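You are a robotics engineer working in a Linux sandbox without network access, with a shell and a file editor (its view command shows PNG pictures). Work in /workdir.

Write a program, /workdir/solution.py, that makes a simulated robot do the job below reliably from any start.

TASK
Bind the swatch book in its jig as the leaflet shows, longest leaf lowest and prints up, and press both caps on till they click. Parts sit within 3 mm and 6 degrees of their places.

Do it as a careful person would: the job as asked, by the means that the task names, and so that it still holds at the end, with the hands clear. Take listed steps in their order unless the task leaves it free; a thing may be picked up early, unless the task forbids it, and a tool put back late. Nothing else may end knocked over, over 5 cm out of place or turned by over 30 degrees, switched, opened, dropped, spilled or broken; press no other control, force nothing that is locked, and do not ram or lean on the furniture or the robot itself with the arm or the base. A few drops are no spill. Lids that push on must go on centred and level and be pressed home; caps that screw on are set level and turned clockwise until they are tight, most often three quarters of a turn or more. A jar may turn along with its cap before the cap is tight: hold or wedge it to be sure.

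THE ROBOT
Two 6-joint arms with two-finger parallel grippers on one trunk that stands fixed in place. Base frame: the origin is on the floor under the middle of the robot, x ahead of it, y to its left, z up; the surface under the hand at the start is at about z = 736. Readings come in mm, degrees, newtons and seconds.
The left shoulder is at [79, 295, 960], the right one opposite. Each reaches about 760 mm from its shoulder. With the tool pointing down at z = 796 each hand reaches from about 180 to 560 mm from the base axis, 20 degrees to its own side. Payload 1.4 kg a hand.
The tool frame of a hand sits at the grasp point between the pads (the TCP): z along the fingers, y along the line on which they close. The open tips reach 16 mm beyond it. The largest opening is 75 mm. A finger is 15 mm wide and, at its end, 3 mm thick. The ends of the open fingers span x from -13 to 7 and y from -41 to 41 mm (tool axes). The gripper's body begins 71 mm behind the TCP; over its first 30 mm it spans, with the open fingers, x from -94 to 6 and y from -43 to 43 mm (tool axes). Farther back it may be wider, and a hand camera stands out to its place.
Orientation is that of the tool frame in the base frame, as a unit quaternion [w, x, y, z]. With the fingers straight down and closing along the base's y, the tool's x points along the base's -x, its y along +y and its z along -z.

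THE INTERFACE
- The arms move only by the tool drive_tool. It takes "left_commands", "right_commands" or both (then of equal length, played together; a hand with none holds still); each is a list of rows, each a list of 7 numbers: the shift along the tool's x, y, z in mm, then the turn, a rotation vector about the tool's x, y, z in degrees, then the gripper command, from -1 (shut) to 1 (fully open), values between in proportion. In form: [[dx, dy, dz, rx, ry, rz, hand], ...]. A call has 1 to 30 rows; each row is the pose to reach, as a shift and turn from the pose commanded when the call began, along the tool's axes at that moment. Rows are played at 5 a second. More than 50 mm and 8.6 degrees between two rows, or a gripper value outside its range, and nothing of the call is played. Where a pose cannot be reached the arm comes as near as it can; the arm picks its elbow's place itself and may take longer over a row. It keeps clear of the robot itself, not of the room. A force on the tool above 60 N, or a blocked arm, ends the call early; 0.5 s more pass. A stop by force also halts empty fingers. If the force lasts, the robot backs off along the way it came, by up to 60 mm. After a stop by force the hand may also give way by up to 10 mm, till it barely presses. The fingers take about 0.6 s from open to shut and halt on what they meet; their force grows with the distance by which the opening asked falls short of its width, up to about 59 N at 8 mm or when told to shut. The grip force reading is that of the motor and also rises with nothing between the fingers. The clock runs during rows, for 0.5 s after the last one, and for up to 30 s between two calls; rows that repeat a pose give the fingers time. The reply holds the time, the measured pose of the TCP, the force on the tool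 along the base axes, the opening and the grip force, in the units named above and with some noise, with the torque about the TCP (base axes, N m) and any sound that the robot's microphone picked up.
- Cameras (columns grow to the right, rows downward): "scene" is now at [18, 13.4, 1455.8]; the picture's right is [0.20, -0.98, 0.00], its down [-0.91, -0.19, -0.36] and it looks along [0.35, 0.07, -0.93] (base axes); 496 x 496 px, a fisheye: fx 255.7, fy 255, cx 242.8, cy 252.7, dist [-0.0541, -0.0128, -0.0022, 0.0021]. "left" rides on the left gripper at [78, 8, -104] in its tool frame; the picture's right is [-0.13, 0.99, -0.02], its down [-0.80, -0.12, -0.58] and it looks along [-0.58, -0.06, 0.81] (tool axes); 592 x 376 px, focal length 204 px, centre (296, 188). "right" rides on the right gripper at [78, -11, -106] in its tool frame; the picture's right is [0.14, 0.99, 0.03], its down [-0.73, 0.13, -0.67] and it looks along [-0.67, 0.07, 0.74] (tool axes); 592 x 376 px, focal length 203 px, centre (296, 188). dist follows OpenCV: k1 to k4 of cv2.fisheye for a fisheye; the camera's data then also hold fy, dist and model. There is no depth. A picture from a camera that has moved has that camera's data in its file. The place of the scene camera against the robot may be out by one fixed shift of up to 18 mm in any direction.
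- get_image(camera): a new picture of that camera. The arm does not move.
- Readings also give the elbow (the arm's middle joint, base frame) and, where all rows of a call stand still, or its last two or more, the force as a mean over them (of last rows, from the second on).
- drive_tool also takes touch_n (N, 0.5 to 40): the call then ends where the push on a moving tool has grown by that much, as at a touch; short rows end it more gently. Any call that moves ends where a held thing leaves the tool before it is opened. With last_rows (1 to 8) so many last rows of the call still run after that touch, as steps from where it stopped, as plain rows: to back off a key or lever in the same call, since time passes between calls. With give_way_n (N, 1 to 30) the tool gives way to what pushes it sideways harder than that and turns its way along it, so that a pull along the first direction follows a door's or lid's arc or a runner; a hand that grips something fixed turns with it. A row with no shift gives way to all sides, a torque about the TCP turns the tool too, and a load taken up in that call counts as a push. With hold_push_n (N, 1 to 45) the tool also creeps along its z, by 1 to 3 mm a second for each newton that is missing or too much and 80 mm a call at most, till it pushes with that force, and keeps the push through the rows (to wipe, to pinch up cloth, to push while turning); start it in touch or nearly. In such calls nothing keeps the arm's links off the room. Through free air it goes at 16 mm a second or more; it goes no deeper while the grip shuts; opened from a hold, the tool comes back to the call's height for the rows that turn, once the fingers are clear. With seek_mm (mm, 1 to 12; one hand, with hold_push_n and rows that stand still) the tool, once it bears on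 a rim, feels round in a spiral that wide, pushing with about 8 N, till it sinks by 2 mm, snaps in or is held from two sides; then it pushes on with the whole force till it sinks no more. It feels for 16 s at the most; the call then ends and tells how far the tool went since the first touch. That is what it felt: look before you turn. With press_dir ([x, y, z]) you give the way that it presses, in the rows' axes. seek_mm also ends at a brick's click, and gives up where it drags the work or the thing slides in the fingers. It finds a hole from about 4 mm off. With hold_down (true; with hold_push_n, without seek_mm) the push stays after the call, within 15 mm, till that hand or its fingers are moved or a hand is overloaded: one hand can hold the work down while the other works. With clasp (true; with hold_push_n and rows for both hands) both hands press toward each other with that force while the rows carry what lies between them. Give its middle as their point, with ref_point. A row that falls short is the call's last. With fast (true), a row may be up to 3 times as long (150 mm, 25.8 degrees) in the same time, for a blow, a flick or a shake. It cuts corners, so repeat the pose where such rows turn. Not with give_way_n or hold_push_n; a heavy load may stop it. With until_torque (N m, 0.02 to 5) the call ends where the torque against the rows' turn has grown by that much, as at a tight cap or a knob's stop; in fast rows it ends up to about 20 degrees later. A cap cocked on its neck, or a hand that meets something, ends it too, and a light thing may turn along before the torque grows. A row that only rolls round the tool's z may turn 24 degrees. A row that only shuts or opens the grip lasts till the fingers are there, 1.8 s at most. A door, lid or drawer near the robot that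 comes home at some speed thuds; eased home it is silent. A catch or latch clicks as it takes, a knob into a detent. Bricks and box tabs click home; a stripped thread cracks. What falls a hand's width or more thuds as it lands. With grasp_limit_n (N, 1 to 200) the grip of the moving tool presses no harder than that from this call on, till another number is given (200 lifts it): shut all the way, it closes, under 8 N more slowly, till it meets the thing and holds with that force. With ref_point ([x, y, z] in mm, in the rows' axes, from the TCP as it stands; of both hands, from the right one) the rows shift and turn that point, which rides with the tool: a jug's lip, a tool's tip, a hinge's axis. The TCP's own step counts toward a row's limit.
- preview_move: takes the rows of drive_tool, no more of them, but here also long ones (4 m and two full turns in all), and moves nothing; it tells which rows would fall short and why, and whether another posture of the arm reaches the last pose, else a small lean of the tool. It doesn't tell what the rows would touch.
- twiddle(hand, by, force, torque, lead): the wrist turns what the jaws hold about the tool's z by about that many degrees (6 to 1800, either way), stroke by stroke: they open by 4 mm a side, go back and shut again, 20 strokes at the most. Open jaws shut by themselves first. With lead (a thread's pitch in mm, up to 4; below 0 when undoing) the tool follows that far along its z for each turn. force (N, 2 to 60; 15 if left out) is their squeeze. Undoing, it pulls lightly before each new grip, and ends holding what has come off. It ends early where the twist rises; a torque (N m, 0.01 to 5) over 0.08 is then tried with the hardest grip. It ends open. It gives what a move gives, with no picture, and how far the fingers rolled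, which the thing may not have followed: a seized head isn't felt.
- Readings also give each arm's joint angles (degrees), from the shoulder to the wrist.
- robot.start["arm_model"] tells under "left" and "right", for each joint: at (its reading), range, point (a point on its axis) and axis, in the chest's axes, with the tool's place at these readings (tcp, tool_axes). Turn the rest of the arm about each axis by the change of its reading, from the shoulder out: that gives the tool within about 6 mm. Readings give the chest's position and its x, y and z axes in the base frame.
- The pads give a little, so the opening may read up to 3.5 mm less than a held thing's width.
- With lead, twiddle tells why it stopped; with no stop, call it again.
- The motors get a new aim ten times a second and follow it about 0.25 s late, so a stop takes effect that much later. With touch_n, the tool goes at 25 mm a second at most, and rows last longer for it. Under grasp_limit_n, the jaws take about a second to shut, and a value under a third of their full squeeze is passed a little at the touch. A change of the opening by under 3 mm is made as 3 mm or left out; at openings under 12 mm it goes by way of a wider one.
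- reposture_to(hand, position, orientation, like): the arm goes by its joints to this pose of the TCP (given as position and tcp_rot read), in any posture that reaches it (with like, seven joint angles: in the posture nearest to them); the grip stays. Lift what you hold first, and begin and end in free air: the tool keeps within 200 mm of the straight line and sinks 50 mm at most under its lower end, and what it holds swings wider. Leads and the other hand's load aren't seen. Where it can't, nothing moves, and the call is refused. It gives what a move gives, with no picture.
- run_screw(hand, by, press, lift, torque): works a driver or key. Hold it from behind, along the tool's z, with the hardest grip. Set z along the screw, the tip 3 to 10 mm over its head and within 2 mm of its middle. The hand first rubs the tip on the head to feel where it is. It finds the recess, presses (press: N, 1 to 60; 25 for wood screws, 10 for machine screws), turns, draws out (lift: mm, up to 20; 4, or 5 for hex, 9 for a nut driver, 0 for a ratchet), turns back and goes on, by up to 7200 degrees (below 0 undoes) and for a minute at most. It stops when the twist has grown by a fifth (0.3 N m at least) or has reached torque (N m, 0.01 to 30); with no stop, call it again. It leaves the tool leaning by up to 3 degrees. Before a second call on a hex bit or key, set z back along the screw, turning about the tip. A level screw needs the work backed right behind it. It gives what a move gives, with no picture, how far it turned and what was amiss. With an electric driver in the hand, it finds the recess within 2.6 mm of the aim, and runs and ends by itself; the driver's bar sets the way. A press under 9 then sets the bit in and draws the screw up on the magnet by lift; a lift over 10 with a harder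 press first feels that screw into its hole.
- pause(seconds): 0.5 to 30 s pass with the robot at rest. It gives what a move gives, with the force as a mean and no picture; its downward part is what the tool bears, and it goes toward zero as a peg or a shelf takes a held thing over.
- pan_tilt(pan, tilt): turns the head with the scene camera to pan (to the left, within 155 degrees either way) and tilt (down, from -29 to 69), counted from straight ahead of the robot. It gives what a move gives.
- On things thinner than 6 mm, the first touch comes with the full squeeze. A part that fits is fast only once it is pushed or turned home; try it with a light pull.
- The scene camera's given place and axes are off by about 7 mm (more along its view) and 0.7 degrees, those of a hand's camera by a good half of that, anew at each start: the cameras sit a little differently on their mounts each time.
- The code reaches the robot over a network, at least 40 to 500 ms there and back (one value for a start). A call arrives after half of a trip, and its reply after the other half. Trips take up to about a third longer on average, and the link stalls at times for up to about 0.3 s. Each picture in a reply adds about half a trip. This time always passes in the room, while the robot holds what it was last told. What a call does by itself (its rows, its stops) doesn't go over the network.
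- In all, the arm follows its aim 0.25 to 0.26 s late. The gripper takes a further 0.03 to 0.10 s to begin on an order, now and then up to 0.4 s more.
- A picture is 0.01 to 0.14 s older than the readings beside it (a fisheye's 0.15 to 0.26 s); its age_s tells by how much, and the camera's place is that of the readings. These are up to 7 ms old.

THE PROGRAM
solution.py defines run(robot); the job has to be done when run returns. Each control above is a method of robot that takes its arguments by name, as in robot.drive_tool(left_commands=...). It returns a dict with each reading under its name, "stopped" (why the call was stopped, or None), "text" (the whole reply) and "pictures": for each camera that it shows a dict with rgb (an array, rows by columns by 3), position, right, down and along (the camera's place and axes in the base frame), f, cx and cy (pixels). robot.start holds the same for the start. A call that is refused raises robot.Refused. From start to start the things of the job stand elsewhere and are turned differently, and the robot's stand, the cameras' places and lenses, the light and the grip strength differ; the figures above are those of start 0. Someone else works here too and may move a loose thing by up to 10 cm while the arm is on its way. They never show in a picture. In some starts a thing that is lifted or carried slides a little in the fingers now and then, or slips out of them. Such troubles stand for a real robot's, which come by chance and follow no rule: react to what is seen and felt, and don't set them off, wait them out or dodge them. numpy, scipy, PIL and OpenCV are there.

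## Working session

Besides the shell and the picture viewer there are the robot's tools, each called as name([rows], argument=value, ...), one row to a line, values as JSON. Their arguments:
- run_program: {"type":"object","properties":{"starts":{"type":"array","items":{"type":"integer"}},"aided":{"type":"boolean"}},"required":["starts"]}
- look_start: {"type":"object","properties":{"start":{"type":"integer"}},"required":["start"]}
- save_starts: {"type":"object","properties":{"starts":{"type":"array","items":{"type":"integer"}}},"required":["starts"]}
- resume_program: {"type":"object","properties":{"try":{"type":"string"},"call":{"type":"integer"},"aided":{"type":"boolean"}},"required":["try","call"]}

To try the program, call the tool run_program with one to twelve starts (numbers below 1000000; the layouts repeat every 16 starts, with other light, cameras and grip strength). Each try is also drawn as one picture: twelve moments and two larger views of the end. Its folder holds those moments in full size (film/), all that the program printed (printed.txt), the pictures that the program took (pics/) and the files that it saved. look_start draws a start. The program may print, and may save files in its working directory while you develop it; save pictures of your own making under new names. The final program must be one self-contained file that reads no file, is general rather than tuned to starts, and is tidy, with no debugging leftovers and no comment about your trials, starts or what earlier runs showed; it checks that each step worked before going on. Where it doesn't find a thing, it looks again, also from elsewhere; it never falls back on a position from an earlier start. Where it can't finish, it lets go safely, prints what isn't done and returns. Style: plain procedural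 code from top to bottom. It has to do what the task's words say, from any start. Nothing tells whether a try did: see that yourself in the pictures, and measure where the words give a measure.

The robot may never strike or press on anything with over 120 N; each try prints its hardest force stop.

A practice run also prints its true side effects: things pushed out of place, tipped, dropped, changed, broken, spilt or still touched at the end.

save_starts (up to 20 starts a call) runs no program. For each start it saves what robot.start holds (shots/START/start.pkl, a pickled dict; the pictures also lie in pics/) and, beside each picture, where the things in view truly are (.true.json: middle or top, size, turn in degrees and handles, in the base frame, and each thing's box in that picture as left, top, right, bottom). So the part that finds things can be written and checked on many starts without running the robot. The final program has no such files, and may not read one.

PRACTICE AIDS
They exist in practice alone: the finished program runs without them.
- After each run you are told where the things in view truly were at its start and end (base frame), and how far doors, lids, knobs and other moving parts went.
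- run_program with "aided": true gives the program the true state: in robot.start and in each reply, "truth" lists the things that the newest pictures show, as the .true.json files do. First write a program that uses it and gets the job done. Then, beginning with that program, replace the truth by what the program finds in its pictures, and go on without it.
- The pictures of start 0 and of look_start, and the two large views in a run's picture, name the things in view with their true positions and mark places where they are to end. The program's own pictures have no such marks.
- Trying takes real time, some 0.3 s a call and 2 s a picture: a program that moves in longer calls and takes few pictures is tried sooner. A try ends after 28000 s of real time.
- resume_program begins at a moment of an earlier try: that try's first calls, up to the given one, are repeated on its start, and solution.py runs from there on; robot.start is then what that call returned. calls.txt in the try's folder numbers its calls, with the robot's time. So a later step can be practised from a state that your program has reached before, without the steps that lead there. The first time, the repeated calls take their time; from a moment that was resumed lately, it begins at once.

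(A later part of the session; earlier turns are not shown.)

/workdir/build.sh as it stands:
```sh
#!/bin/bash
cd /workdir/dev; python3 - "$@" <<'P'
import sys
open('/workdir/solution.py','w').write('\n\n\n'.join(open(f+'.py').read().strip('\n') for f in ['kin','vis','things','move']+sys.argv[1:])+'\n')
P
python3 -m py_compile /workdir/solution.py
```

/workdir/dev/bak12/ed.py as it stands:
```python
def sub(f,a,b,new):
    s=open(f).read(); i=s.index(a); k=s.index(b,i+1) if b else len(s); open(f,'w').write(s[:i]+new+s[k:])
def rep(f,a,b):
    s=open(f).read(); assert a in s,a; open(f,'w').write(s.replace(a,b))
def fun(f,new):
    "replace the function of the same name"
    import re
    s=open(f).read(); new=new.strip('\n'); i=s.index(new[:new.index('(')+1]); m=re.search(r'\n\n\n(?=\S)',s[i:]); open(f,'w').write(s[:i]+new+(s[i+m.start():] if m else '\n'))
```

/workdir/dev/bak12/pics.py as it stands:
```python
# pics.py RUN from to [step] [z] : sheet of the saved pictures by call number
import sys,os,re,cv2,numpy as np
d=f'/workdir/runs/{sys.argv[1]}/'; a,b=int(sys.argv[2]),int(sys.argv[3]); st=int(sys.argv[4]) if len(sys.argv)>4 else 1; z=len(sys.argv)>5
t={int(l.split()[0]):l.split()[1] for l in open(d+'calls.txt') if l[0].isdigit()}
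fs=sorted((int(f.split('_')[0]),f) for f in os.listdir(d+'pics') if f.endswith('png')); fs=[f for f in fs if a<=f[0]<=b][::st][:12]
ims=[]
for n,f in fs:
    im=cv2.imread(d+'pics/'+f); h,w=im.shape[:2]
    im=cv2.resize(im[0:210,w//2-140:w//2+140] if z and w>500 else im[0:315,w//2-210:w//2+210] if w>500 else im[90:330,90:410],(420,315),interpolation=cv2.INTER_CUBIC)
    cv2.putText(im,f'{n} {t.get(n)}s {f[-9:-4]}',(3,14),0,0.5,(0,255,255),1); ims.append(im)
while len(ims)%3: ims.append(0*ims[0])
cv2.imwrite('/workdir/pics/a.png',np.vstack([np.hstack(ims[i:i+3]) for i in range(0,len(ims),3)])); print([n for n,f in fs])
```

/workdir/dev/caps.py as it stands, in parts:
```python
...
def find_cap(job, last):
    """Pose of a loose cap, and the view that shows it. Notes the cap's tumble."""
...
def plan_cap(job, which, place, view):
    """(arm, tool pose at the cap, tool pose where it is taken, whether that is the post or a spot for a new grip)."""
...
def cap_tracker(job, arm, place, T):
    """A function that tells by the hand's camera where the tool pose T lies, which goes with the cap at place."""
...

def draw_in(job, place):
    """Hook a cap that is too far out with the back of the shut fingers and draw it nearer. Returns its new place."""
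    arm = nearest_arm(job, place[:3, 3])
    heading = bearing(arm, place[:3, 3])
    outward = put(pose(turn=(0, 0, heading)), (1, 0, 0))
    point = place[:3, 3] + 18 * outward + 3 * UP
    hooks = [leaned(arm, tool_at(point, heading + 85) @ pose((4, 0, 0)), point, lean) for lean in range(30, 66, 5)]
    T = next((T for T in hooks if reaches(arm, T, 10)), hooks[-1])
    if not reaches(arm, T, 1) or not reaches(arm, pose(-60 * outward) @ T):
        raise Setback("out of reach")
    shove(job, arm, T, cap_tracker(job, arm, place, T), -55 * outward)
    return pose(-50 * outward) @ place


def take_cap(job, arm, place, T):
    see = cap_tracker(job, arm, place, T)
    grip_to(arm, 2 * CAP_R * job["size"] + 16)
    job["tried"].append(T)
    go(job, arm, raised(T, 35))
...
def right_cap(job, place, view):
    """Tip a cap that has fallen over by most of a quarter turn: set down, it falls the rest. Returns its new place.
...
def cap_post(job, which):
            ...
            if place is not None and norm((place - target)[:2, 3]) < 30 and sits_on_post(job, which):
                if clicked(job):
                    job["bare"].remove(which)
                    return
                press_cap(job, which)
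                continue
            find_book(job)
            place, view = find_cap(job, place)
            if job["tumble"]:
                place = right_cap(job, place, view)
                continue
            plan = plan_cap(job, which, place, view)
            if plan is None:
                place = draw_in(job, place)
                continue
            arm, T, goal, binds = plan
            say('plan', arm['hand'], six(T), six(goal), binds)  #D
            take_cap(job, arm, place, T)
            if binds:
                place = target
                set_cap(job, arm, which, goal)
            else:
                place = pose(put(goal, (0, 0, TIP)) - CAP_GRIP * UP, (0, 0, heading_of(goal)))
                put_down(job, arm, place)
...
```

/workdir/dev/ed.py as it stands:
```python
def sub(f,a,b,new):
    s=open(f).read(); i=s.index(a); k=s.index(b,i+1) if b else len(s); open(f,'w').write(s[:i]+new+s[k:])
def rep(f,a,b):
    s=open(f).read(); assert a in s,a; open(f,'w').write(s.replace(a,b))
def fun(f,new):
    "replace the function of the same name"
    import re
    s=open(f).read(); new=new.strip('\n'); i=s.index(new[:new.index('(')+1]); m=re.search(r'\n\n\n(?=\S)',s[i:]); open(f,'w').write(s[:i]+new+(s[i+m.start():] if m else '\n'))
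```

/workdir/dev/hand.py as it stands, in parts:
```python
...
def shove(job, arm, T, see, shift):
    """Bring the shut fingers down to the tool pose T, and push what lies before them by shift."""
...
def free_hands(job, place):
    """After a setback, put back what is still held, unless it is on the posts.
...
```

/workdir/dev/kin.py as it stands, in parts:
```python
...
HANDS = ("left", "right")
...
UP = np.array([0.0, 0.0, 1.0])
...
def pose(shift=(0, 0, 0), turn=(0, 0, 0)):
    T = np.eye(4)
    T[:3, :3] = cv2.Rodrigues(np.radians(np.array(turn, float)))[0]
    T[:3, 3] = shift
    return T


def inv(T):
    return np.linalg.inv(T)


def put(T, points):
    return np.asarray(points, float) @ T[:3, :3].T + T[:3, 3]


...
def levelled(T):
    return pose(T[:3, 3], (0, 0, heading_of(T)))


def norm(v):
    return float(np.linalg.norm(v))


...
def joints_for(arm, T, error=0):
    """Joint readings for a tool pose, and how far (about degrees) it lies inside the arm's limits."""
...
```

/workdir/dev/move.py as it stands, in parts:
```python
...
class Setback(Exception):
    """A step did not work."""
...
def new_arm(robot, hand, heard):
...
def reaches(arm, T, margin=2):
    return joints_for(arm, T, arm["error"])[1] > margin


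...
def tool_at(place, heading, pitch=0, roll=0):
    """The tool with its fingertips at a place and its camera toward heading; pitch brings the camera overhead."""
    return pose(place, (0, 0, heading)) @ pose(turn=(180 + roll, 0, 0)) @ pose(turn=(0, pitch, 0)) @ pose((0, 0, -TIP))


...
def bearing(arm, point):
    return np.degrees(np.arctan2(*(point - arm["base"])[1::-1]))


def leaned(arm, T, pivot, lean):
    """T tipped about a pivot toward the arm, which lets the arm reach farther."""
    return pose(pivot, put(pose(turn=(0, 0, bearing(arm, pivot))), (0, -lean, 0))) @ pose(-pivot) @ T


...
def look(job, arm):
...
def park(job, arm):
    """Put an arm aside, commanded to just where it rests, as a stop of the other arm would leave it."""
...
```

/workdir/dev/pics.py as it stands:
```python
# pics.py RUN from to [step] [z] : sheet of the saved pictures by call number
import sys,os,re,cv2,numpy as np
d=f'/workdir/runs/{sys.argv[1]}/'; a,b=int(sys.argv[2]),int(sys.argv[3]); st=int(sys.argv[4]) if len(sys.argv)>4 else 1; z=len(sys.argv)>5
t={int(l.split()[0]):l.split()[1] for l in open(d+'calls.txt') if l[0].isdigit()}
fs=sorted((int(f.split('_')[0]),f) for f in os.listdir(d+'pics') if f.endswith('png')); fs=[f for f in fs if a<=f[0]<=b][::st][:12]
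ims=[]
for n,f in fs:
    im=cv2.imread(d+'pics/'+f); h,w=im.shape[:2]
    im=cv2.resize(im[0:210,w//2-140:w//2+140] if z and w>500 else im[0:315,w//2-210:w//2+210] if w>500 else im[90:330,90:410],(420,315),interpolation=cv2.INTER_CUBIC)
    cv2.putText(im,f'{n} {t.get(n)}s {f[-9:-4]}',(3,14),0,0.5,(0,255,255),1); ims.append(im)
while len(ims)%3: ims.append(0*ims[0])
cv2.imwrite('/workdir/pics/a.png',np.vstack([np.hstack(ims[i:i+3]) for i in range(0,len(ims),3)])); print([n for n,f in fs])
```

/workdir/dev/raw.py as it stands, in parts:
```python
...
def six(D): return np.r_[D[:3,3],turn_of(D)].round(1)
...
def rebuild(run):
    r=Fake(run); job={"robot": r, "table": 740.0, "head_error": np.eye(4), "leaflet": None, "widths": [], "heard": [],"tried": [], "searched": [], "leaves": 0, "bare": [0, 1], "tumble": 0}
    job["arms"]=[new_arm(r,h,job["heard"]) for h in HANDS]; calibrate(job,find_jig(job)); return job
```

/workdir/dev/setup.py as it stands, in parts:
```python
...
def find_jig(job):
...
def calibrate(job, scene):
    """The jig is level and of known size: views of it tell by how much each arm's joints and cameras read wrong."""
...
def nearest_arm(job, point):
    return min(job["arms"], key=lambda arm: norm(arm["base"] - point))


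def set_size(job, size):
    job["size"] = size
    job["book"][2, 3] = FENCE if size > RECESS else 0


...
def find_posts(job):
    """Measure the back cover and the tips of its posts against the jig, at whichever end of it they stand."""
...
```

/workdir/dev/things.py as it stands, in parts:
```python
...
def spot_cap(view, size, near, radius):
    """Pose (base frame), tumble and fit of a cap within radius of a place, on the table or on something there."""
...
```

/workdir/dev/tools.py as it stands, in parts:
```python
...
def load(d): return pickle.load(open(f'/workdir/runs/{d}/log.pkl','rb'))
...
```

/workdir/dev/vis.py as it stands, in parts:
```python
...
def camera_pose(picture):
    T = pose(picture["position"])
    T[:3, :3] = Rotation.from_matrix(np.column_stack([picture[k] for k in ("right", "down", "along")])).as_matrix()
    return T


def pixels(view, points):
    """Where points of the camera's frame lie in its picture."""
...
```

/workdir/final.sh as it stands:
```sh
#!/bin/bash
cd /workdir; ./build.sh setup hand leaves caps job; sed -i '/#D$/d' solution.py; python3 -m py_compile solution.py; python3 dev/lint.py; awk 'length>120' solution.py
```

View /workdir/runs/073_start3051/film.png

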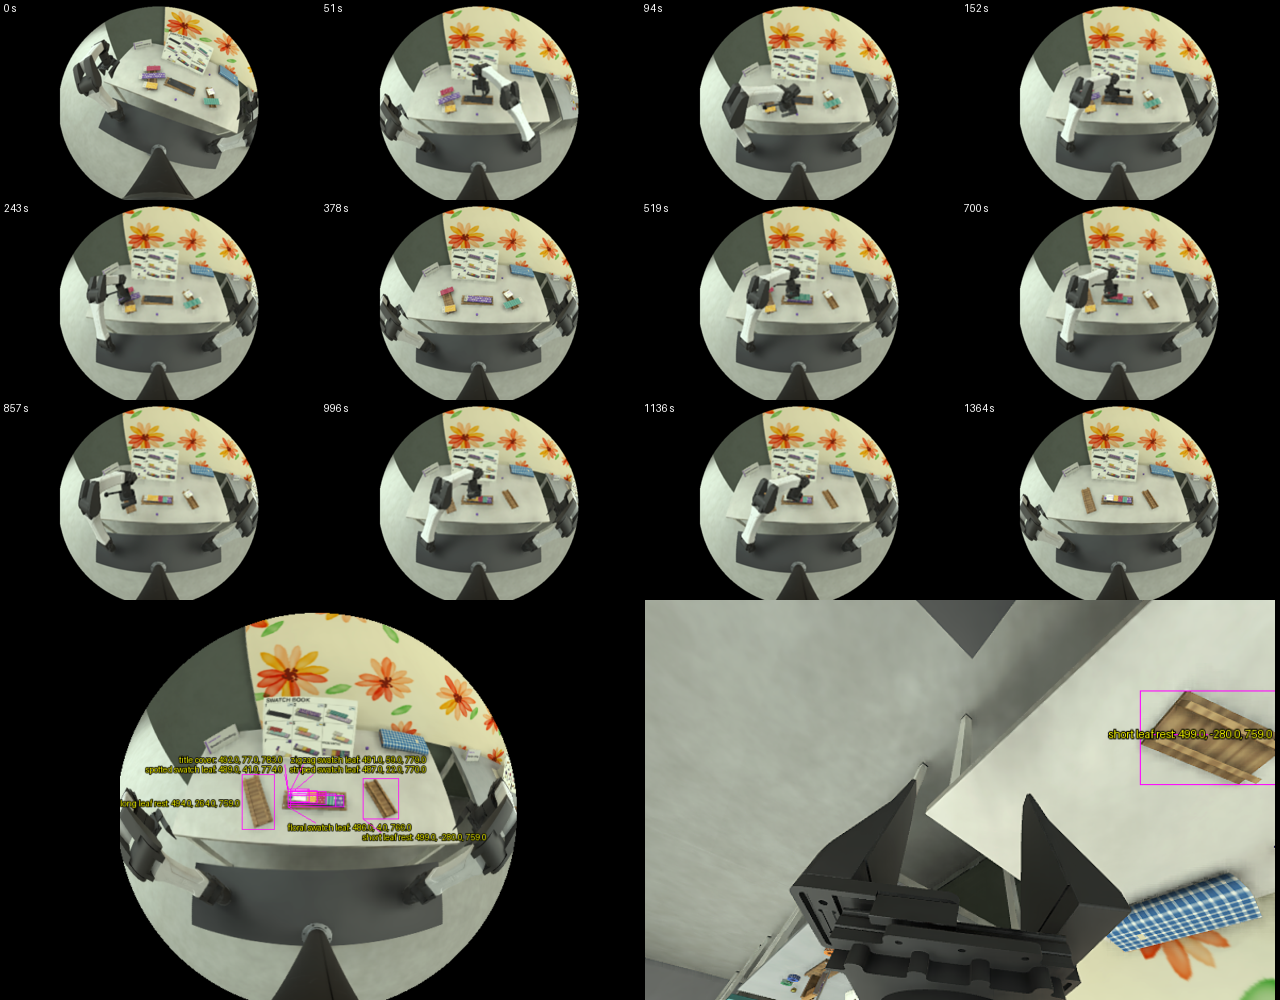

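```bash
cd /workdir/dev; cat > /tmp/e.py <<'E'
from raw import *
job=rebuild('073_start3051'); job['size']=1.057; r=job['robot']
L,R=job['arms']; print(job['table'],six(job['jig']),R['base'],R['upper'],R['fore'],R['wrist'],R['tool'],R['bend'],R['offset'])
for n in 618,620,622,624,636,653:
    r.n=n-1; R['width']=75; v=look(job,R)
    place,t,q=spot_cap(v,1.057,(754,-247,job['table']),40); place=levelled(place)
    print(n,six(place),t,q,v['joints'].round())
    arm=R; heading = bearing(arm, place[:3, 3])
    outward = put(pose(turn=(0, 0, heading)), (1, 0, 0))
    point = place[:3, 3] + 18 * outward + 3 * UP
    hooks = [leaned(arm, tool_at(point, heading + 85) @ pose((4, 0, 0)), point, lean) for lean in range(30, 86, 5)]
    print('  ',[round(joints_for(arm,T,arm['error'])[1],1) for T in hooks])
    print('  ',[round(joints_for(arm,pose(-60*outward)@T,arm['error'])[1],1) for T in hooks])
    print('  ',joints_for(arm,hooks[7],arm['error'])[0], joints_for(arm,pose(-60*outward)@hooks[7],arm['error'])[0])
E
PYTHONPATH=$PYTHONPATH:. python3 /tmp/e.py | tail -32; cd ..; grep -l "^shove" runs/*/printed.txt | tr '\n' ' '; python3 dev/pics.py 073_start3051 615 624
```

```text
mount [-3.86  3.19 -2.88]
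jig view left 0.9259259259259259
jig view left 0.7338709677419355
jig view left 0.9019607843137255
jig view left 0.8952380952380953
mount [-0.25 -1.45  6.12]
calib [ -2.39  -0.37   0.04  -2.35  -2.9    0.99  -0.31   0.74  -0.87   2.3    2.25  -0.69 -15.55  -6.32  -2.54   0.07] 1.4135139941929373
750.3071687898423 [485.1   3.6 756.3   0.    0.   88.7] [  60.1 -299.9  960.2] 264.0417580611067 252.17908319287704 74.05620495450715 [ 43.99  -0.03 166.23] 13.767306100631714 19.949185447030178
618 [ 829.5 -282.6  744.8    0.     0.     5.4] 0 0.9642560482025146 [ 4. 65. 46. 23. -3.  0.]
   [np.float64(-40.5), np.float64(-34.3), np.float64(-28.6), np.float64(-23.4), np.float64(-18.9), np.float64(-15.1), np.float64(-12.1), np.float64(-10.0), np.float64(-8.8), np.float64(-8.5), np.float64(-9.2), np.float64(-10.9)]
   [np.float64(-20.6), np.float64(-14.4), np.float64(-8.6), np.float64(-3.5), np.float64(1.0), np.float64(4.7), np.float64(7.6), np.float64(9.6), np.float64(10.6), np.float64(10.6), np.float64(9.6), np.float64(7.6)]
   [ -2.07 100.59  14.64  -2.35  -5.57  94.14] [ -2.46  83.23  53.03 -23.38  -5.93  93.97]
620 [ 824.  -286.3  751.3    0.     0.     2.4] 0 0.8870857000350952 [-2. 77. 38.  7. -7. 29.]
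   [np.float64(-38.7), np.float64(-32.5), np.float64(-26.7), np.float64(-21.4), np.float64(-16.8), np.float64(-13.0), np.float64(-9.9), np.float64(-7.7), np.float64(-6.5), np.float64(-6.1), np.float64(-6.8), np.float64(-8.4)]
   [np.float64(-18.8), np.float64(-12.5), np.float64(-6.7), np.float64(-1.5), np.float64(3.1), np.float64(6.8), np.float64(9.8), np.float64(11.8), np.float64(12.9), np.float64(13.0), np.float64(12.1), np.float64(10.2)]
   [ -2.37 100.03  14.64  -1.79  -5.6   94.13] [ -2.77  80.49  57.4  -25.01  -5.96  93.96]
622 [ 824.  -279.9  751.5    0.     0.    -1.7] 0 0.8767659902572632 [ 1. 75. 39.  9. -2.  1.]
   [np.float64(-38.8), np.float64(-32.5), np.float64(-26.7), np.float64(-21.5), np.float64(-16.9), np.float64(-13.0), np.float64(-9.9), np.float64(-7.8), np.float64(-6.5), np.float64(-6.2), np.float64(-6.8), np.float64(-8.4)]
   [np.float64(-18.8), np.float64(-12.5), np.float64(-6.8), np.float64(-1.5), np.float64(3.0), np.float64(6.8), np.float64(9.8), np.float64(11.8), np.float64(12.9), np.float64(13.0), np.float64(12.1), np.float64(10.2)]
   [ -1.89 100.01  14.64  -1.77  -5.6   94.13] [ -2.29  80.5   57.34 -24.96  -5.96  93.96]
624 [ 825.4 -281.1  750.7    0.     0.     0.1] 0 0.8840959310531616 [ 2. 75. 40.  8. -2.  1.]
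   [np.float64(-39.2), np.float64(-33.0), np.float64(-27.2), np.float64(-21.9), np.float64(-17.3), np.float64(-13.5), np.float64(-10.4), np.float64(-8.3), np.float64(-7.0), np.float64(-6.7), np.float64(-7.3), np.float64(-8.9)]
   [np.float64(-19.3), np.float64(-13.0), np.float64(-7.2), np.float64(-2.0), np.float64(2.5), np.float64(6.3), np.float64(9.3), np.float64(11.3), np.float64(12.4), np.float64(12.4), np.float64(11.5), np.float64(9.7)]
   [ -1.97 100.06  14.64  -1.82  -5.6   94.13] [ -2.37  81.01  56.41 -24.53  -5.95  93.96]
636 [ 826.5 -280.3  750.5    0.     0.    -0.8] 0 0.8854676127433777 [ 2. 75. 39.  9. -2.  1.]
   [np.float64(-39.6), np.float64(-33.3), np.float64(-27.5), np.float64(-22.3), np.float64(-17.7), np.float64(-13.9), np.float64(-10.8), np.float64(-8.6), np.float64(-7.4), np.float64(-7.1), np.float64(-7.7), np.float64(-9.3)]
   [np.float64(-19.6), np.float64(-13.4), np.float64(-7.6), np.float64(-2.4), np.float64(2.2), np.float64(5.9), np.float64(8.9), np.float64(10.9), np.float64(12.0), np.float64(12.1), np.float64(11.2), np.float64(9.3)]
   [ -1.91 100.06  14.64  -1.83  -5.59  94.13] [ -2.31  81.35  55.69 -24.17  -5.95  93.97]
653 [ 825.5 -281.4  751.2    0.     0.     2. ] 0 0.8861698150634766 [ 2. 75. 39.  9. -2.  1.]
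   [np.float64(-39.3), np.float64(-33.0), np.float64(-27.2), np.float64(-22.0), np.float64(-17.4), np.float64(-13.5), np.float64(-10.4), np.float64(-8.2), np.float64(-7.0), np.float64(-6.7), np.float64(-7.3), np.float64(-8.9)]
   [np.float64(-19.3), np.float64(-13.0), np.float64(-7.2), np.float64(-2.0), np.float64(2.5), np.float64(6.3), np.float64(9.3), np.float64(11.3), np.float64(12.4), np.float64(12.5), np.float64(11.6), np.float64(9.7)]
   [ -2.   100.01  14.64  -1.77  -5.59  94.13] [ -2.39  80.94  56.43 -24.49  -5.95  93.96]
[615, 618, 620, 622, 624]
```

```bash
cd /workdir; ls runs/073_start3051/pics/*scene.png; cat > /tmp/s.py <<'E'
import cv2,numpy as np,sys,glob,os
d='/workdir/runs/073_start3051/pics/'
fs=sorted(os.path.basename(f)[:-4] for f in glob.glob(d+'*scene.png'))[1:]
fs=fs[:4]+fs[-2:]
ims=[]
for f in fs:
    im=cv2.imread(d+f+'.png')[120:280,150:402]; im=cv2.resize(im,(474,301),interpolation=cv2.INTER_CUBIC); cv2.putText(im,f,(3,14),0,0.5,(0,255,255),1); ims.append(im)
for f in '618_right','620_right','653_right':
    im=cv2.resize(cv2.imread(d+f+'.png'),(474,301)); cv2.putText(im,f,(3,14),0,0.5,(0,255,255),1); ims.append(im)
cv2.imwrite('/workdir/pics/a.png',np.vstack([np.hstack(ims[i:i+3]) for i in range(0,len(ims),3)]))
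E
python3 /tmp/s.py
```

```text
runs/073_start3051/pics/000_scene.png
runs/073_start3051/pics/008_scene.png
runs/073_start3051/pics/106_scene.png
runs/073_start3051/pics/189_scene.png
runs/073_start3051/pics/198_scene.png
runs/073_start3051/pics/267_scene.png
runs/073_start3051/pics/391_scene.png
runs/073_start3051/pics/443_scene.png
runs/073_start3051/pics/451_scene.png
runs/073_start3051/pics/530_scene.png
runs/073_start3051/pics/615_scene.png
```

View /workdir/pics/a.png

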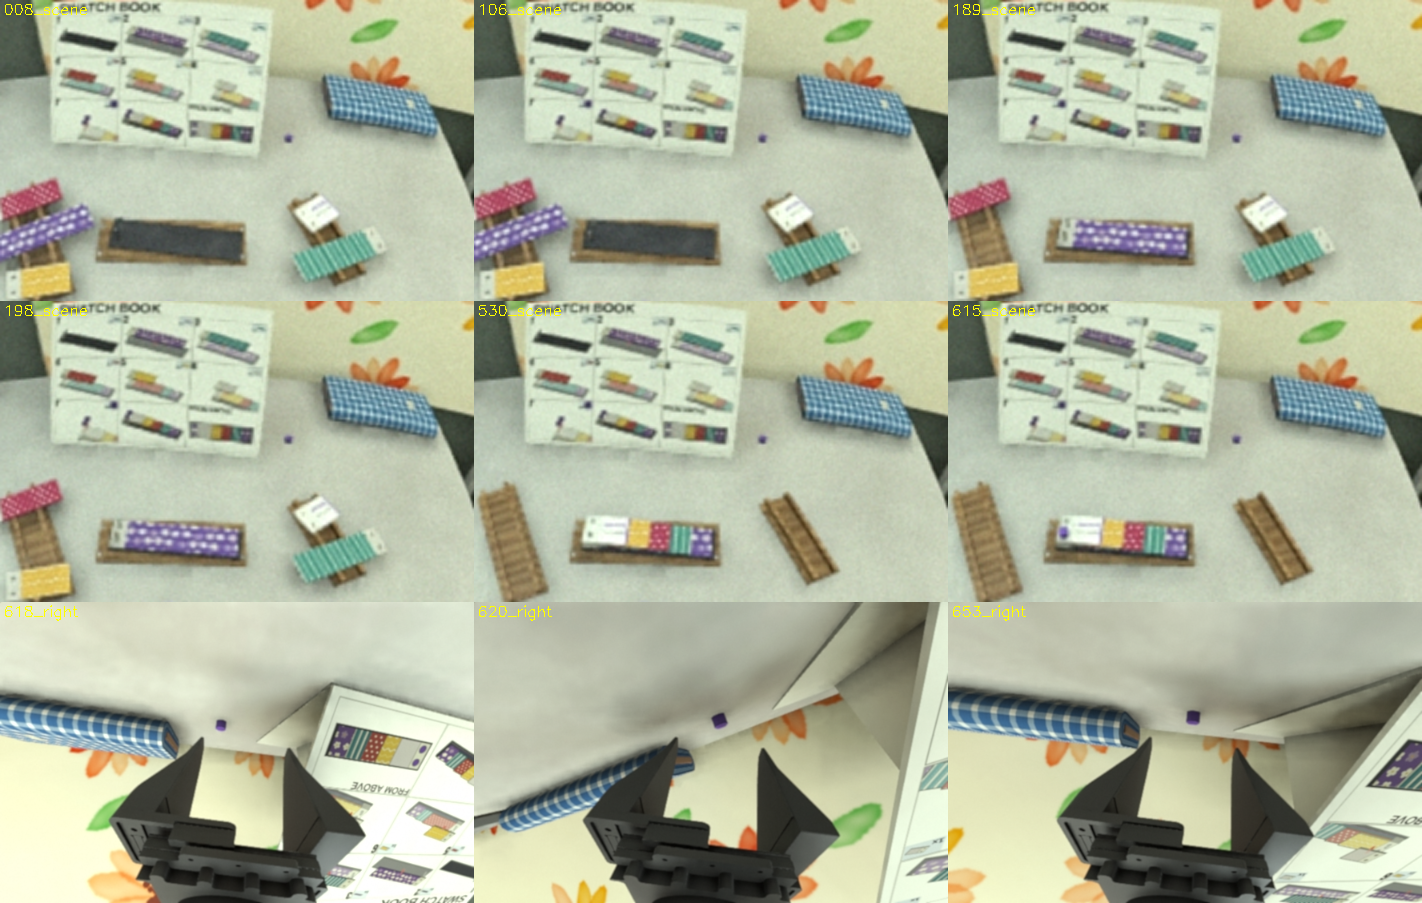

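```bash
cd /workdir/dev; cat > /tmp/e.py <<'E'
from raw import *
d='/workdir/runs/073_start3051/pics/'
ims=[]
for f in '000_scene','008_scene','615_scene':
    v=json.load(open(d+f+'.json')); im=cv2.imread(d+f+'.png')
    uv=pixels(v,put(inv(camera_pose(v)),np.array([(754,-247,756),(825,-281,756),(351,10,756)])))
    c=uv[0].astype(int); big=cv2.resize(im[c[1]-30:c[1]+30,c[0]-30:c[0]+30],None,fx=7,fy=7,interpolation=cv2.INTER_CUBIC)
    for p,col in zip(uv,[(0,255,0),(0,0,255)]): cv2.circle(big,tuple(((p-c+30.5)*7).astype(int)),25,col,1)
    ims.append(big)
cv2.imwrite('/workdir/pics/a.png',np.hstack(ims))
E
PYTHONPATH=$PYTHONPATH:. python3 /tmp/e.py; head -12 ../runs/073_start3051/calls.txt
```

```text
1 1.4 s pan_tilt
2 7.5 s drive_tool
3 8.4 s drive_tool
4 14.4 s drive_tool
5 15.3 s drive_tool
6 15.5 s get_image
7 23.0 s drive_tool
8 29.8 s drive_tool
9 31.9 s drive_tool
10 32.1 s get_image
11 38.1 s drive_tool
12 38.3 s get_image
```

View /workdir/pics/a.png

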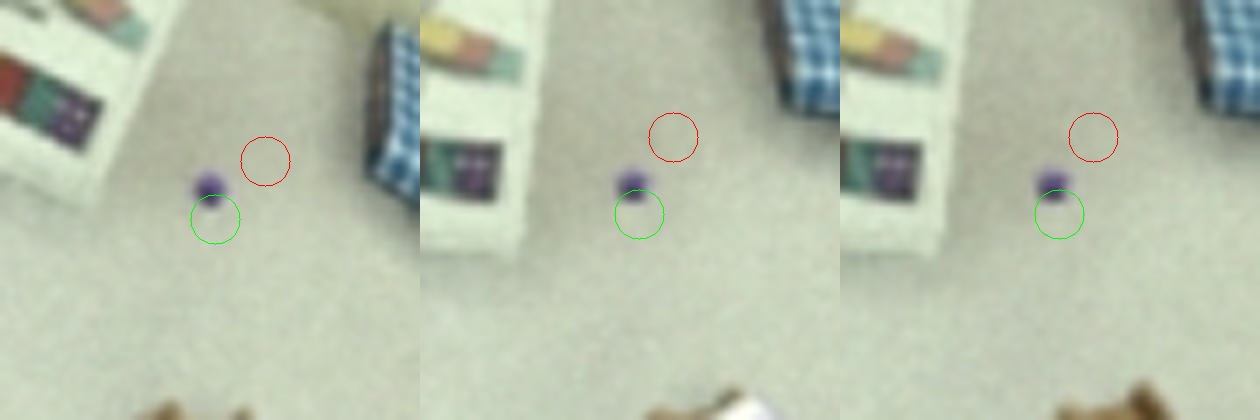

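```bash
cd /workdir; ls runs/073_start3051/film; python3 - <<'E'
import cv2,glob,numpy as np
fs=sorted(glob.glob('/workdir/runs/073_start3051/film/*.png'))
fs=[f for f in fs if cv2.imread(f).shape[0]==cv2.imread(f).shape[1]][-4:]
ims=[]
for f in fs:
    im=cv2.imread(f); s=im.shape[0]/496; print(f,im.shape)
    ims.append(cv2.resize(im[int(140*s):int(240*s),int(260*s):int(360*s)],(350,350),interpolation=cv2.INTER_CUBIC))
cv2.imwrite('/workdir/pics/a.png',np.hstack(ims))
E
```

```text
00_0s.png
01_51s.png
02_94s.png
03_152s.png
04_243s.png
05_378s.png
06_519s.png
07_700s.png
08_857s.png
09_996s.png
10_1136s.png
11_1364s.pngTraceback (most recent call last):
  File "<stdin>", line 8, in <module>
    return _nx.concatenate(arrs, 1, dtype=dtype, casting=casting)
           ~~~~~~~~~~~~~~~^^^^^^^^^^^^^^^^^^^^^^^^^^^^^^^^^^^^^^^
ValueError: need at least one array to concatenate
```

```bash
cd /workdir; python3 - <<'E'
import cv2,glob,numpy as np
fs=sorted(glob.glob('/workdir/runs/073_start3051/film/*.png'))[-3:]
ims=[]
for f in fs:
    im=cv2.imread(f); print(f,im.shape); h,w=im.shape[:2]
    ims.append(cv2.resize(im[140:240,260:360],(400,400),interpolation=cv2.INTER_CUBIC))
cv2.imwrite('/workdir/pics/a.png',np.hstack(ims))
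E
```

```text
/workdir/runs/073_start3051/film/09_996s.png (400, 640, 3)
/workdir/runs/073_start3051/film/10_1136s.png (400, 640, 3)
/workdir/runs/073_start3051/film/11_1364s.png (400, 640, 3)
```

```bash
cd /workdir; python3 - <<'E'
import cv2,glob,numpy as np
fs=sorted(glob.glob('/workdir/runs/073_start3051/film/*.png'))[-3:]
ims=[]
for f in fs:
    im=cv2.imread(f)
    ims.append(cv2.resize(im[100:200,320:420],(400,400),interpolation=cv2.INTER_CUBIC))
cv2.imwrite('/workdir/pics/a.png',np.hstack(ims))
E
```

```text
(no output)
```

View /workdir/pics/a.png

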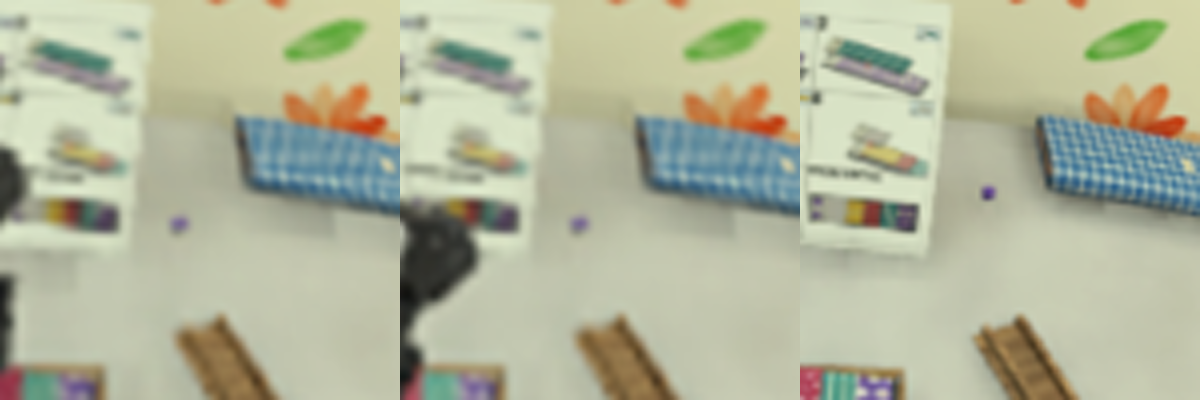

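```bash
cd /workdir; cp solution.py dev/final_073.py; mkdir -p dev/bak13; cp dev/{kin,vis,things,move,setup,hand,leaves,caps,job}.py dev/bak13; cat dev/dbg.py; cat p.sh; cat resume.sh
```

```text
import pickle
np.set_printoptions(precision=2, suppress=True, linewidth=170)
LOG=[]; TAPS=[]; TRUTH={}; SPY=[]
def say(*a):
    t=' '.join('%.3g'%x if isinstance(x,(float,np.floating)) and abs(x)<100 else str(np.round(x,1) if isinstance(x,(float,np.floating)) else x) for x in a); print('#%d'%SPY[0].n,t)
    if LOG: LOG[-1].setdefault('said',[]).append(t)
def six(D): return np.r_[D[:3,3],turn_of(D)].round(1)
class Spy:
    def __init__(s,robot): s.r=robot; s.start=robot.start; s.Refused=robot.Refused; s.n=0; s.note(robot.start); SPY.append(s)
    def note(s,r):
        for t in r.get('truth',[]): TRUTH[t['name'].replace(' swatch','') if t['name']!='post cap' else ('cap',*t['centre'][:2])]=t
    def __getattr__(s,k):
        def f(**kw):
            r=getattr(s.r,k)(**kw); s.n+=1; s.note(r); s.last=r
            ex=[l for l in r['text'].split('\n') if not l.startswith(('time','left_','right_','chest','head pan','left joints allow','right joints allow','stops so far'))]
            if ex and (k not in('get_image','preview_move') or 'heard' in r['text']): say('REPLY',ex)
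            return r
        return f
def shrink(v):
    return {k:(cv2.imencode('.png',x)[1] if k=='rgb' and x.ndim==3 else x) for k,x in v.items() if k not in('colour','clear','wood','tinted')}
def keep(v):
    LOG.append(v)
    if len(LOG)>20: LOG[-20]=shrink(LOG[-20])
_look=look; _survey=survey; JOB=[]
def look(job,arm):
    v=_look(job,arm); v.update(hand=arm['hand'],mount=arm['mount'],width=arm['width'],table=job['table'],n=SPY[0].n,truth=SPY[0].last.get('truth')); keep(v); return v
def survey(job):
    JOB[:]=[job]; v=_survey(job); v.update(hand='scene',table=job['table'],n=SPY[0].n,truth=SPY[0].last.get('truth')); keep(v); return v
CKPT={}
def checkpoint(job,key):
    j={k:v for k,v in job.items() if k!='robot'}; j['arms']=[{k:({x:y for x,y in v.items() if x!='rgb'} if k=='lens' else v) for k,v in a.items() if k!='robot'} for a in job['arms']]
    CKPT[key]=pickle.dumps(j); say('CHECKPOINT',key)
_run=run
def run(robot):
    try: _run(Spy(robot))
    except Exception:
        import traceback; print(traceback.format_exc()[-900:])
    finally:
        job={k:v for k,v in JOB[0].items() if k not in('robot','scene')}; job['arms']=[{k:v for k,v in a.items() if k!='robot'} for a in job['arms']]
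        log=[shrink(v) for v in LOG]
        pickle.dump(dict(log=log,truth=TRUTH,job=job,ckpt=CKPT,taps=TAPS),open('log.pkl','wb')); print(' '*3000)
#!/bin/bash
# p.sh run [grep pattern]
for d in runs/$1; do echo "== $d"; grep -E "${2:-.}" $d/printed.txt | sed -E 's/ +/ /g; s/\[ /[/g; s/\. / /g; s/\.\]/]/g; s/ \]/]/g' | grep -v '^ $' | cut -c1-${3:-170}; done
#!/bin/bash
# resume.sh RUN KEY : debug build that goes on from a checkpoint of that run
cd /workdir/dev; python3 - "$@" <<'P'
import sys,pickle,base64,re
run,key=sys.argv[1:3]; D=pickle.load(open(f'/workdir/runs/{run}/log.pkl','rb')); key=[k for k in D['ckpt'] if str(k).startswith(key)][0]
s=open('job.py').read()
a=s.index('        calibrate(job'); b=s.index('        for name in LEAVES')
s=s[:a]+f'''        import base64; old=pickle.loads(base64.b64decode({base64.b64encode(D['ckpt'][key])!r}))
        for arm,o in zip(job["arms"],old.pop("arms")): o.pop("heard",0); o.pop("lens"); arm.update(o)
        old.pop("heard",0); job.update(old); JOB[:]=[job]
'''+('''        for arm in job["arms"]: read(arm,robot.start); arm.update(aim=arm["joints"],adrift=True,opening=max(20,arm["width"]),parked=False)
''' if len(sys.argv)>3 else '')+s[b:]
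s=s.replace('for name in LEAVES:','for name in list(LEAVES)[job["leaves"]:]:').replace('for which in 0, 1:','for which in list(job["bare"]):')
s=s.replace('new_arm(robot, hand, job["heard"])','dict(robot=robot,hitches=[],heard=job["heard"])').replace('o.pop("lens"); ','')
open('job_resume.py','w').write(s)
print(re.findall(r'#(\d+) CHECKPOINT %s'%key,open(f'/workdir/runs/{run}/printed.txt').read()))
P
cd ..; ./build.sh setup hand leaves caps job_resume dbg
```

```bash
cd /workdir/dev; cat > /tmp/p.py <<'E'
from ed import *
fun('caps.py','''
def draw_in(job, place):
    """Draw a cap that is too far out nearer, with the shut fingers hooked behind it or at least laid on its top.

    Returns its new place."""
    arm = nearest_arm(job, place[:3, 3])
    heading = bearing(arm, place[:3, 3])
    outward = put(pose(turn=(0, 0, heading)), (1, 0, 0))
    hooks = [(lean, 18, 10) for lean in range(30, 61, 5)] + [(65, beyond, 1) for beyond in range(18, -5, -2)]
    for lean, beyond, margin in hooks:
        point = place[:3, 3] + beyond * outward + 3 * UP
        T = leaned(arm, tool_at(point, heading + 85) @ pose((4, 0, 0)), point, lean)
        if reaches(arm, T, margin) and reaches(arm, pose(-60 * outward) @ T):
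            say('hook', lean, beyond, joints_for(arm, T, arm["error"]))  #D
            shove(job, arm, T, cap_tracker(job, arm, place, T), -55 * outward)
            return pose(-50 * outward) @ place
    raise Setback("out of reach")
''')
rep('caps.py','''            if job["tumble"]:
                place = right_cap(job, place, view)
                continue
            plan = plan_cap(job, which, place, view)
            if plan is None:
                place = draw_in(job, place)
                continue
''','''            plan = plan_cap(job, which, place, view)
            if plan is None or job["tumble"]:
                place = draw_in(job, place) if plan is None else right_cap(job, place, view)
                continue
''')
E
PYTHONPATH=$PYTHONPATH:. python3 /tmp/p.py
cat > far.py <<'E'
def stand_clear(job):
    for arm in job["arms"]: park(job, arm)
def run(robot):
    job = {"robot": robot, "table": 740.0, "head_error": np.eye(4), "leaflet": None, "widths": [], "heard": [],
           "tried": [], "searched": [], "leaves": 0, "bare": [0, 1], "tumble": 0, "jostled": False}
    job["arms"] = [new_arm(robot, hand, job["heard"]) for hand in HANDS]
    calibrate(job, find_jig(job)); find_posts(job); set_size(job,1.057)
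    arm=job["arms"][1]; place=pose((754,-247,job["table"]))
    dist=lambda: norm((place[:3,3]-arm["base"])[:2])
    for target in 738,748,756:
        try:
            for _ in range(3):
                place,view=find_cap(job,place); say('AT',dist(),job["tumble"],[t['centre'] for t in SPY[0].last.get('truth',[]) if t['name']=='post cap'])
                if dist()>target-4: break
                heading = bearing(arm, place[:3, 3]); outward = put(pose(turn=(0, 0, heading)), (1, 0, 0))
                point = place[:3, 3] - 20 * outward + 4 * UP
                T = leaned(arm, tool_at(point, heading + 85) @ pose((2, 0, 0)), point, 62)
                d=min(target-dist(),45)
                shove(job, arm, T, cap_tracker(job, arm, place, T), (d+13) * outward); place=pose(d*outward)@place
            for _ in range(4):
                place,view=find_cap(job,place); say('FAR',target,dist(),job["tumble"],[t['centre'] for t in SPY[0].last.get('truth',[]) if t['name']=='post cap'])
                if dist()<715: break
                try: place=draw_in(job,place)
                except Setback as s: say('SETBACK',s); place=free_hands(job,place)
        except Setback as s: say('SETBACK',s)
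    stand_clear(job)
E
cd ..; ./build.sh setup hand leaves caps far dbg
```

```text
(no output)
```

run_program(starts=[27,43], aided=true)

```text
start 27: the program ran to its end; ended at 764 s after 240 calls; force stops 0; side effects: none; picture: runs/075_start27/film.png
truly, at the start (base frame, mm): floral swatch leaf middle [490.0, 263.0, 771.0], turned -67.0 degrees; striped swatch leaf middle [450.0, -300.0, 771.0], turned 111.0 degrees; spotted swatch leaf middle [572.0, 298.0, 771.0], turned -67.0 degrees; zigzag swatch leaf middle [394.0, 239.0, 771.0], turned -80.0 degrees; title cover middle [539.0, -267.0, 771.0], turned -56.0 degrees; post cap middle [351.0, 10.0, 756.0], turned -2.0 degrees; back cover middle [484.0, 0.0, 776.0], turned -98.0 degrees; long leaf rest middle [490.0, 263.0, 759.0], turned -67.0 degrees; short leaf rest middle [494.0, -284.0, 759.0], turned -69.0 degrees
truly, at the end (base frame, mm): floral swatch leaf middle [490.0, 263.0, 771.0], turned -67.0 degrees; striped swatch leaf middle [452.0, -298.0, 771.0], turned 128.0 degrees; spotted swatch leaf middle [572.0, 298.0, 771.0], turned -67.0 degrees; zigzag swatch leaf middle [394.0, 239.0, 771.0], turned -80.0 degrees; title cover middle [539.0, -267.0, 771.0], turned -56.0 degrees; post cap middle [815.0, -227.0, 757.0], turned 91.0 degrees; short leaf rest middle [494.0, -284.0, 759.0], turned -69.0 degrees; long leaf rest middle [490.0, 263.0, 759.0], turned -67.0 degrees

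start 43: the program ran to its end; ended at 618 s after 223 calls; force stops 0; side effects: none; picture: runs/075_start43/film.png
truly, at the start (base frame, mm): floral swatch leaf middle [490.0, 263.0, 771.0], turned -67.0 degrees; striped swatch leaf middle [450.0, -300.0, 771.0], turned 111.0 degrees; spotted swatch leaf middle [572.0, 298.0, 771.0], turned -67.0 degrees; zigzag swatch leaf middle [394.0, 239.0, 771.0], turned -80.0 degrees; title cover middle [539.0, -267.0, 771.0], turned -56.0 degrees; post cap middle [351.0, 10.0, 756.0], turned -2.0 degrees; post cap middle [754.0, -247.0, 756.0], turned 69.0 degrees; back cover middle [484.0, 0.0, 776.0], turned -98.0 degrees; long leaf rest middle [490.0, 263.0, 759.0], turned -67.0 degrees; short leaf rest middle [494.0, -284.0, 759.0], turned -69.0 degrees
truly, at the end (base frame, mm): floral swatch leaf middle [490.0, 263.0, 771.0], turned -67.0 degrees; striped swatch leaf middle [450.0, -300.0, 771.0], turned 111.0 degrees; spotted swatch leaf middle [572.0, 298.0, 771.0], turned -67.0 degrees; zigzag swatch leaf middle [394.0, 239.0, 771.0], turned -80.0 degrees; title cover middle [539.0, -267.0, 771.0], turned -56.0 degrees; post cap middle [817.0, -233.0, 756.0], turned 121.0 degrees; short leaf rest middle [494.0, -284.0, 759.0], turned -69.0 degrees; long leaf rest middle [490.0, 263.0, 759.0], turned -67.0 degrees
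```

```bash
cd /workdir; ./p.sh '075_*' 'AT|FAR|hook|shove|SETBACK|REPLY|Trace' 200
```

```text
== runs/075_start27
#42 AT 699.9 0 [[754.0, -247.0, 756.0]]
#57 shove [-0.9 4.6 0.9 0.1 -0.1 -0.1] [-3.0, -0.2, 3.0] [51 3.7 0]
#59 shoved 59 [-15.6, -0.2, 6.5] [-0.2 12.6 -2.2 -1.9 0.1 -0]
#65 AT 735.5 0 [[791.0, -244.0, 756.0]]
#67 FAR 738 733.6 0 [[791.0, -244.0, 756.0]]
#67 hook 65 18 (array([-0.32, 93.11, 30.35, -10.76, -5.62, 92.87]), np.float64(1.8480685042884109))
#83 shove [-1.6 9.7 1.8 0.1 0.1 -0.4] [-5.3, -0.2, 4.8] [-54.89 -3.48 -0]
#85 shoved 85 [12.3, 0.2, -5.9] [-1.6 9.9 0.2 -1.3 0.1 0.4]
#91 FAR 738 690.2 0 [[748.0, -243.0, 756.0]]
#93 AT 691.6 0 [[748.0, -243.0, 756.0]]
#104 shove [0.6 -0.6 1.3 0.4 -0.2 -0.1] [1.1, -0.8, 2.8] [57.83 4.41 0]
#106 shoved 106 [-16.3, -0.7, 6.5] [1.3 9.3 -1.9 -1.2 0 0]
#112 AT 747.7 0 [[801.0, -235.0, 756.0]]
#114 FAR 748 744.9 0 [[801.0, -235.0, 756.0]]
#114 hook 65 8 (array([0.36, 94.27, 28.05, -9.62, -5.61, 92.87]), np.float64(1.3780783278769302))
#125 shove [0.5 13.1 -3.4 -1 -0.2 0.1] [2.4, -0.5, 3.4] [-54.85 -4.11 -0]
#127 shoved 127 [12.9, 0.5, -6.5] [-1.9 12.9 0.2 -2.2 0.2 0.1]
#133 FAR 748 705.7 0 [[760.0, -234.0, 756.0]]
#135 AT 703.1 0 [[760.0, -234.0, 756.0]]
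#147 shove [-0.5 2.5 0.2 0.7 -0.3 -0.1] [-3.7, 0.1, 4.4] [57.78 5.08 0]
#149 shoved 149 [-17.7, -1.7, 7.1] [-0 2.7 -1.7 -0.3 -0.1 0.1]
#155 AT 750.0 90 [[810.0, -227.0, 757.0]]
#166 shove [-1 5.5 0.1 -0.2 -0.2 0.2] [-8.2, -0.6, 6.2] [18.93 1.6 0]
#168 shoved 168 [-17.3, -0.1, 5.9] [3.4 5.6 -1.5 -0.7 0.2 -0]
#174 AT 755.7 90 [[816.0, -227.0, 757.0]]
#176 FAR 756 755.3 90 [[816.0, -227.0, 757.0]]
#176 hook 65 -2 (array([0.79, 94.68, 27.22, -9.2 , -5.61, 92.88]), np.float64(1.224965206908261))
#185 SETBACK not where it was expected
#192 FAR 756 756.2 90 [[816.0, -227.0, 757.0]]
#192 hook 65 -4 (array([0.8 , 93.86, 29 , -10.16, -5.61, 92.87]), np.float64(1.5625904420152399))
#201 SETBACK not where it was expected
#208 FAR 756 757.0 90 [[816.0, -226.0, 757.0]]
#208 hook 65 -4 (array([0.91, 94.58, 27.6 , -9.48, -5.61, 92.87]), np.float64(1.2939533312845317))
#217 SETBACK not where it was expected
#224 FAR 756 757.1 90 [[815.0, -227.0, 757.0]]
#224 hook 65 -4 (array([0.85, 94.48, 27.66, -9.43, -5.61, 92.88]), np.float64(1.3036666012992935))
#233 SETBACK not where it was expected
== runs/075_start43
#45 AT 694.7 0 [[754.0, -247.0, 756.0]]
#59 shove [-1 7.5 1.2 0.4 0.5 0.1] [-1.5, -0.4, 4.2] [56.19 3.13 0]
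#61 shoved 61 [-16.4, -0.4, 6.2] [-1 0.9 -1.9 -0.3 -0 -0.1]
#67 AT 745.9 0 [[803.0, -244.0, 756.0]]
#69 FAR 738 746.7 0 [[803.0, -244.0, 756.0]]
#69 hook 65 8 (array([-0.47, 93.83, 28.98, -10.24, -5.52, 93.86]), np.float64(1.2947080365952768))
#95 shove [-0.7 17.1 -2.1 -1.9 -0.6 -0.4] [-5.8, 0.4, 4.5] [-54.94 -2.62 -0]
#97 shoved 97 [11.9, 0.0, -5.9] [-0 1.9 0.9 -0.5 0 0.1]
#103 FAR 738 664.2 0 [[727.0, -239.0, 756.0]]
#105 AT 666.8 0 [[727.0, -239.0, 756.0]]
#126 shove [-2.3 -1.3 0.5 0.2 -0.2 -0.2] [0.3, -0.4, 3.4] [57.86 4.05 0]
#128 shoved 128 [-12.1, -0.7, 5.2] [-0.8 2.5 -1 -0.4 -0.1 -0.2]
#134 AT 718.5 0 [[778.0, -236.0, 756.0]]
#146 shove [-0.9 0.6 0.1 0.3 0.1 -0.2] [-3.5, -0.2, 4.6] [42.41 2.61 0]
#148 shoved 148 [-16.1, -0.6, 6.0] [-1.1 3.2 -1.5 -0.4 -0.3 0.2]
#154 AT 757.7 0 [[813.0, -234.0, 756.0]]
#156 FAR 748 756.5 0 [[813.0, -234.0, 756.0]]
#156 hook 65 -2 (array([0.28, 93.56, 29.43, -10.42, -5.52, 93.86]), np.float64(1.379150153920288))
#197 shove [0.4 12.6 -3.4 -0.4 1.5 1.9] [-5.4, -0.7, 4.3] [-54.9 -3.34 -0]
#199 shoved 199 [13.1, 0.1, -6.7] [-3.9 -3.8 1 0.1 0.1 -0.5]
#205 FAR 748 761.3 0 [[817.0, -233.0, 756.0]]
#205 SETBACK out of reach
#207 FAR 748 762.8 0 [[817.0, -233.0, 756.0]]
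#207 SETBACK out of reach
#209 FAR 748 763.6 0 [[817.0, -233.0, 756.0]]
#209 SETBACK out of reach
#211 AT 763.1 0 [[817.0, -233.0, 756.0]]
#213 FAR 756 762.6 0 [[817.0, -233.0, 756.0]]
#213 SETBACK out of reach
#215 FAR 756 761.0 0 [[817.0, -233.0, 756.0]]
#215 SETBACK out of reach
#217 FAR 756 761.2 0 [[817.0, -233.0, 756.0]]
#217 SETBACK out of reach
#219 FAR 756 761.9 0 [[817.0, -233.0, 756.0]]
#219 SETBACK out of reach
```

```bash
cd /workdir/dev; cat > /tmp/p.py <<'E'
from ed import *
rep('caps.py','for beyond in range(18, -5, -2)]','for beyond in range(18, -1, -2)]')
rep('caps.py','point = place[:3, 3] + beyond * outward + 3 * UP','point = place[:3, 3] + beyond * outward + (beyond / 3 - 3) * UP')
E
PYTHONPATH=$PYTHONPATH:. python3 /tmp/p.py; cd ..; ./final.sh; cp solution.py dev/final_076.py; diff dev/final_073.py solution.py
```

```text
unused set()
long [] 1964 lines
1781c1781,1783
<     """Hook a cap that is too far out with the back of the shut fingers and draw it nearer. Returns its new place."""
---
>     """Draw a cap that is too far out nearer, with the shut fingers hooked behind it or at least laid on its top.
> 
>     Returns its new place."""
1785,1791c1787,1794
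<     point = place[:3, 3] + 18 * outward + 3 * UP
<     hooks = [leaned(arm, tool_at(point, heading + 85) @ pose((4, 0, 0)), point, lean) for lean in range(30, 66, 5)]
<     T = next((T for T in hooks if reaches(arm, T, 10)), hooks[-1])
<     if not reaches(arm, T, 1) or not reaches(arm, pose(-60 * outward) @ T):
<         raise Setback("out of reach")
<     shove(job, arm, T, cap_tracker(job, arm, place, T), -55 * outward)
<     return pose(-50 * outward) @ place
---
>     hooks = [(lean, 18, 10) for lean in range(30, 61, 5)] + [(65, beyond, 1) for beyond in range(18, -1, -2)]
>     for lean, beyond, margin in hooks:
>         point = place[:3, 3] + beyond * outward + (beyond / 3 - 3) * UP
>         T = leaned(arm, tool_at(point, heading + 85) @ pose((4, 0, 0)), point, lean)
>         if reaches(arm, T, margin) and reaches(arm, pose(-60 * outward) @ T):
>             shove(job, arm, T, cap_tracker(job, arm, place, T), -55 * outward)
>             return pose(-50 * outward) @ place
>     raise Setback("out of reach")
1909,1911d1911
<             if job["tumble"]:
<                 place = right_cap(job, place, view)
<                 continue
1913,1914c1913,1914
<             if plan is None:
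<                 place = draw_in(job, place)
---
>             if plan is None or job["tumble"]:
>                 place = draw_in(job, place) if plan is None else right_cap(job, place, view)
```

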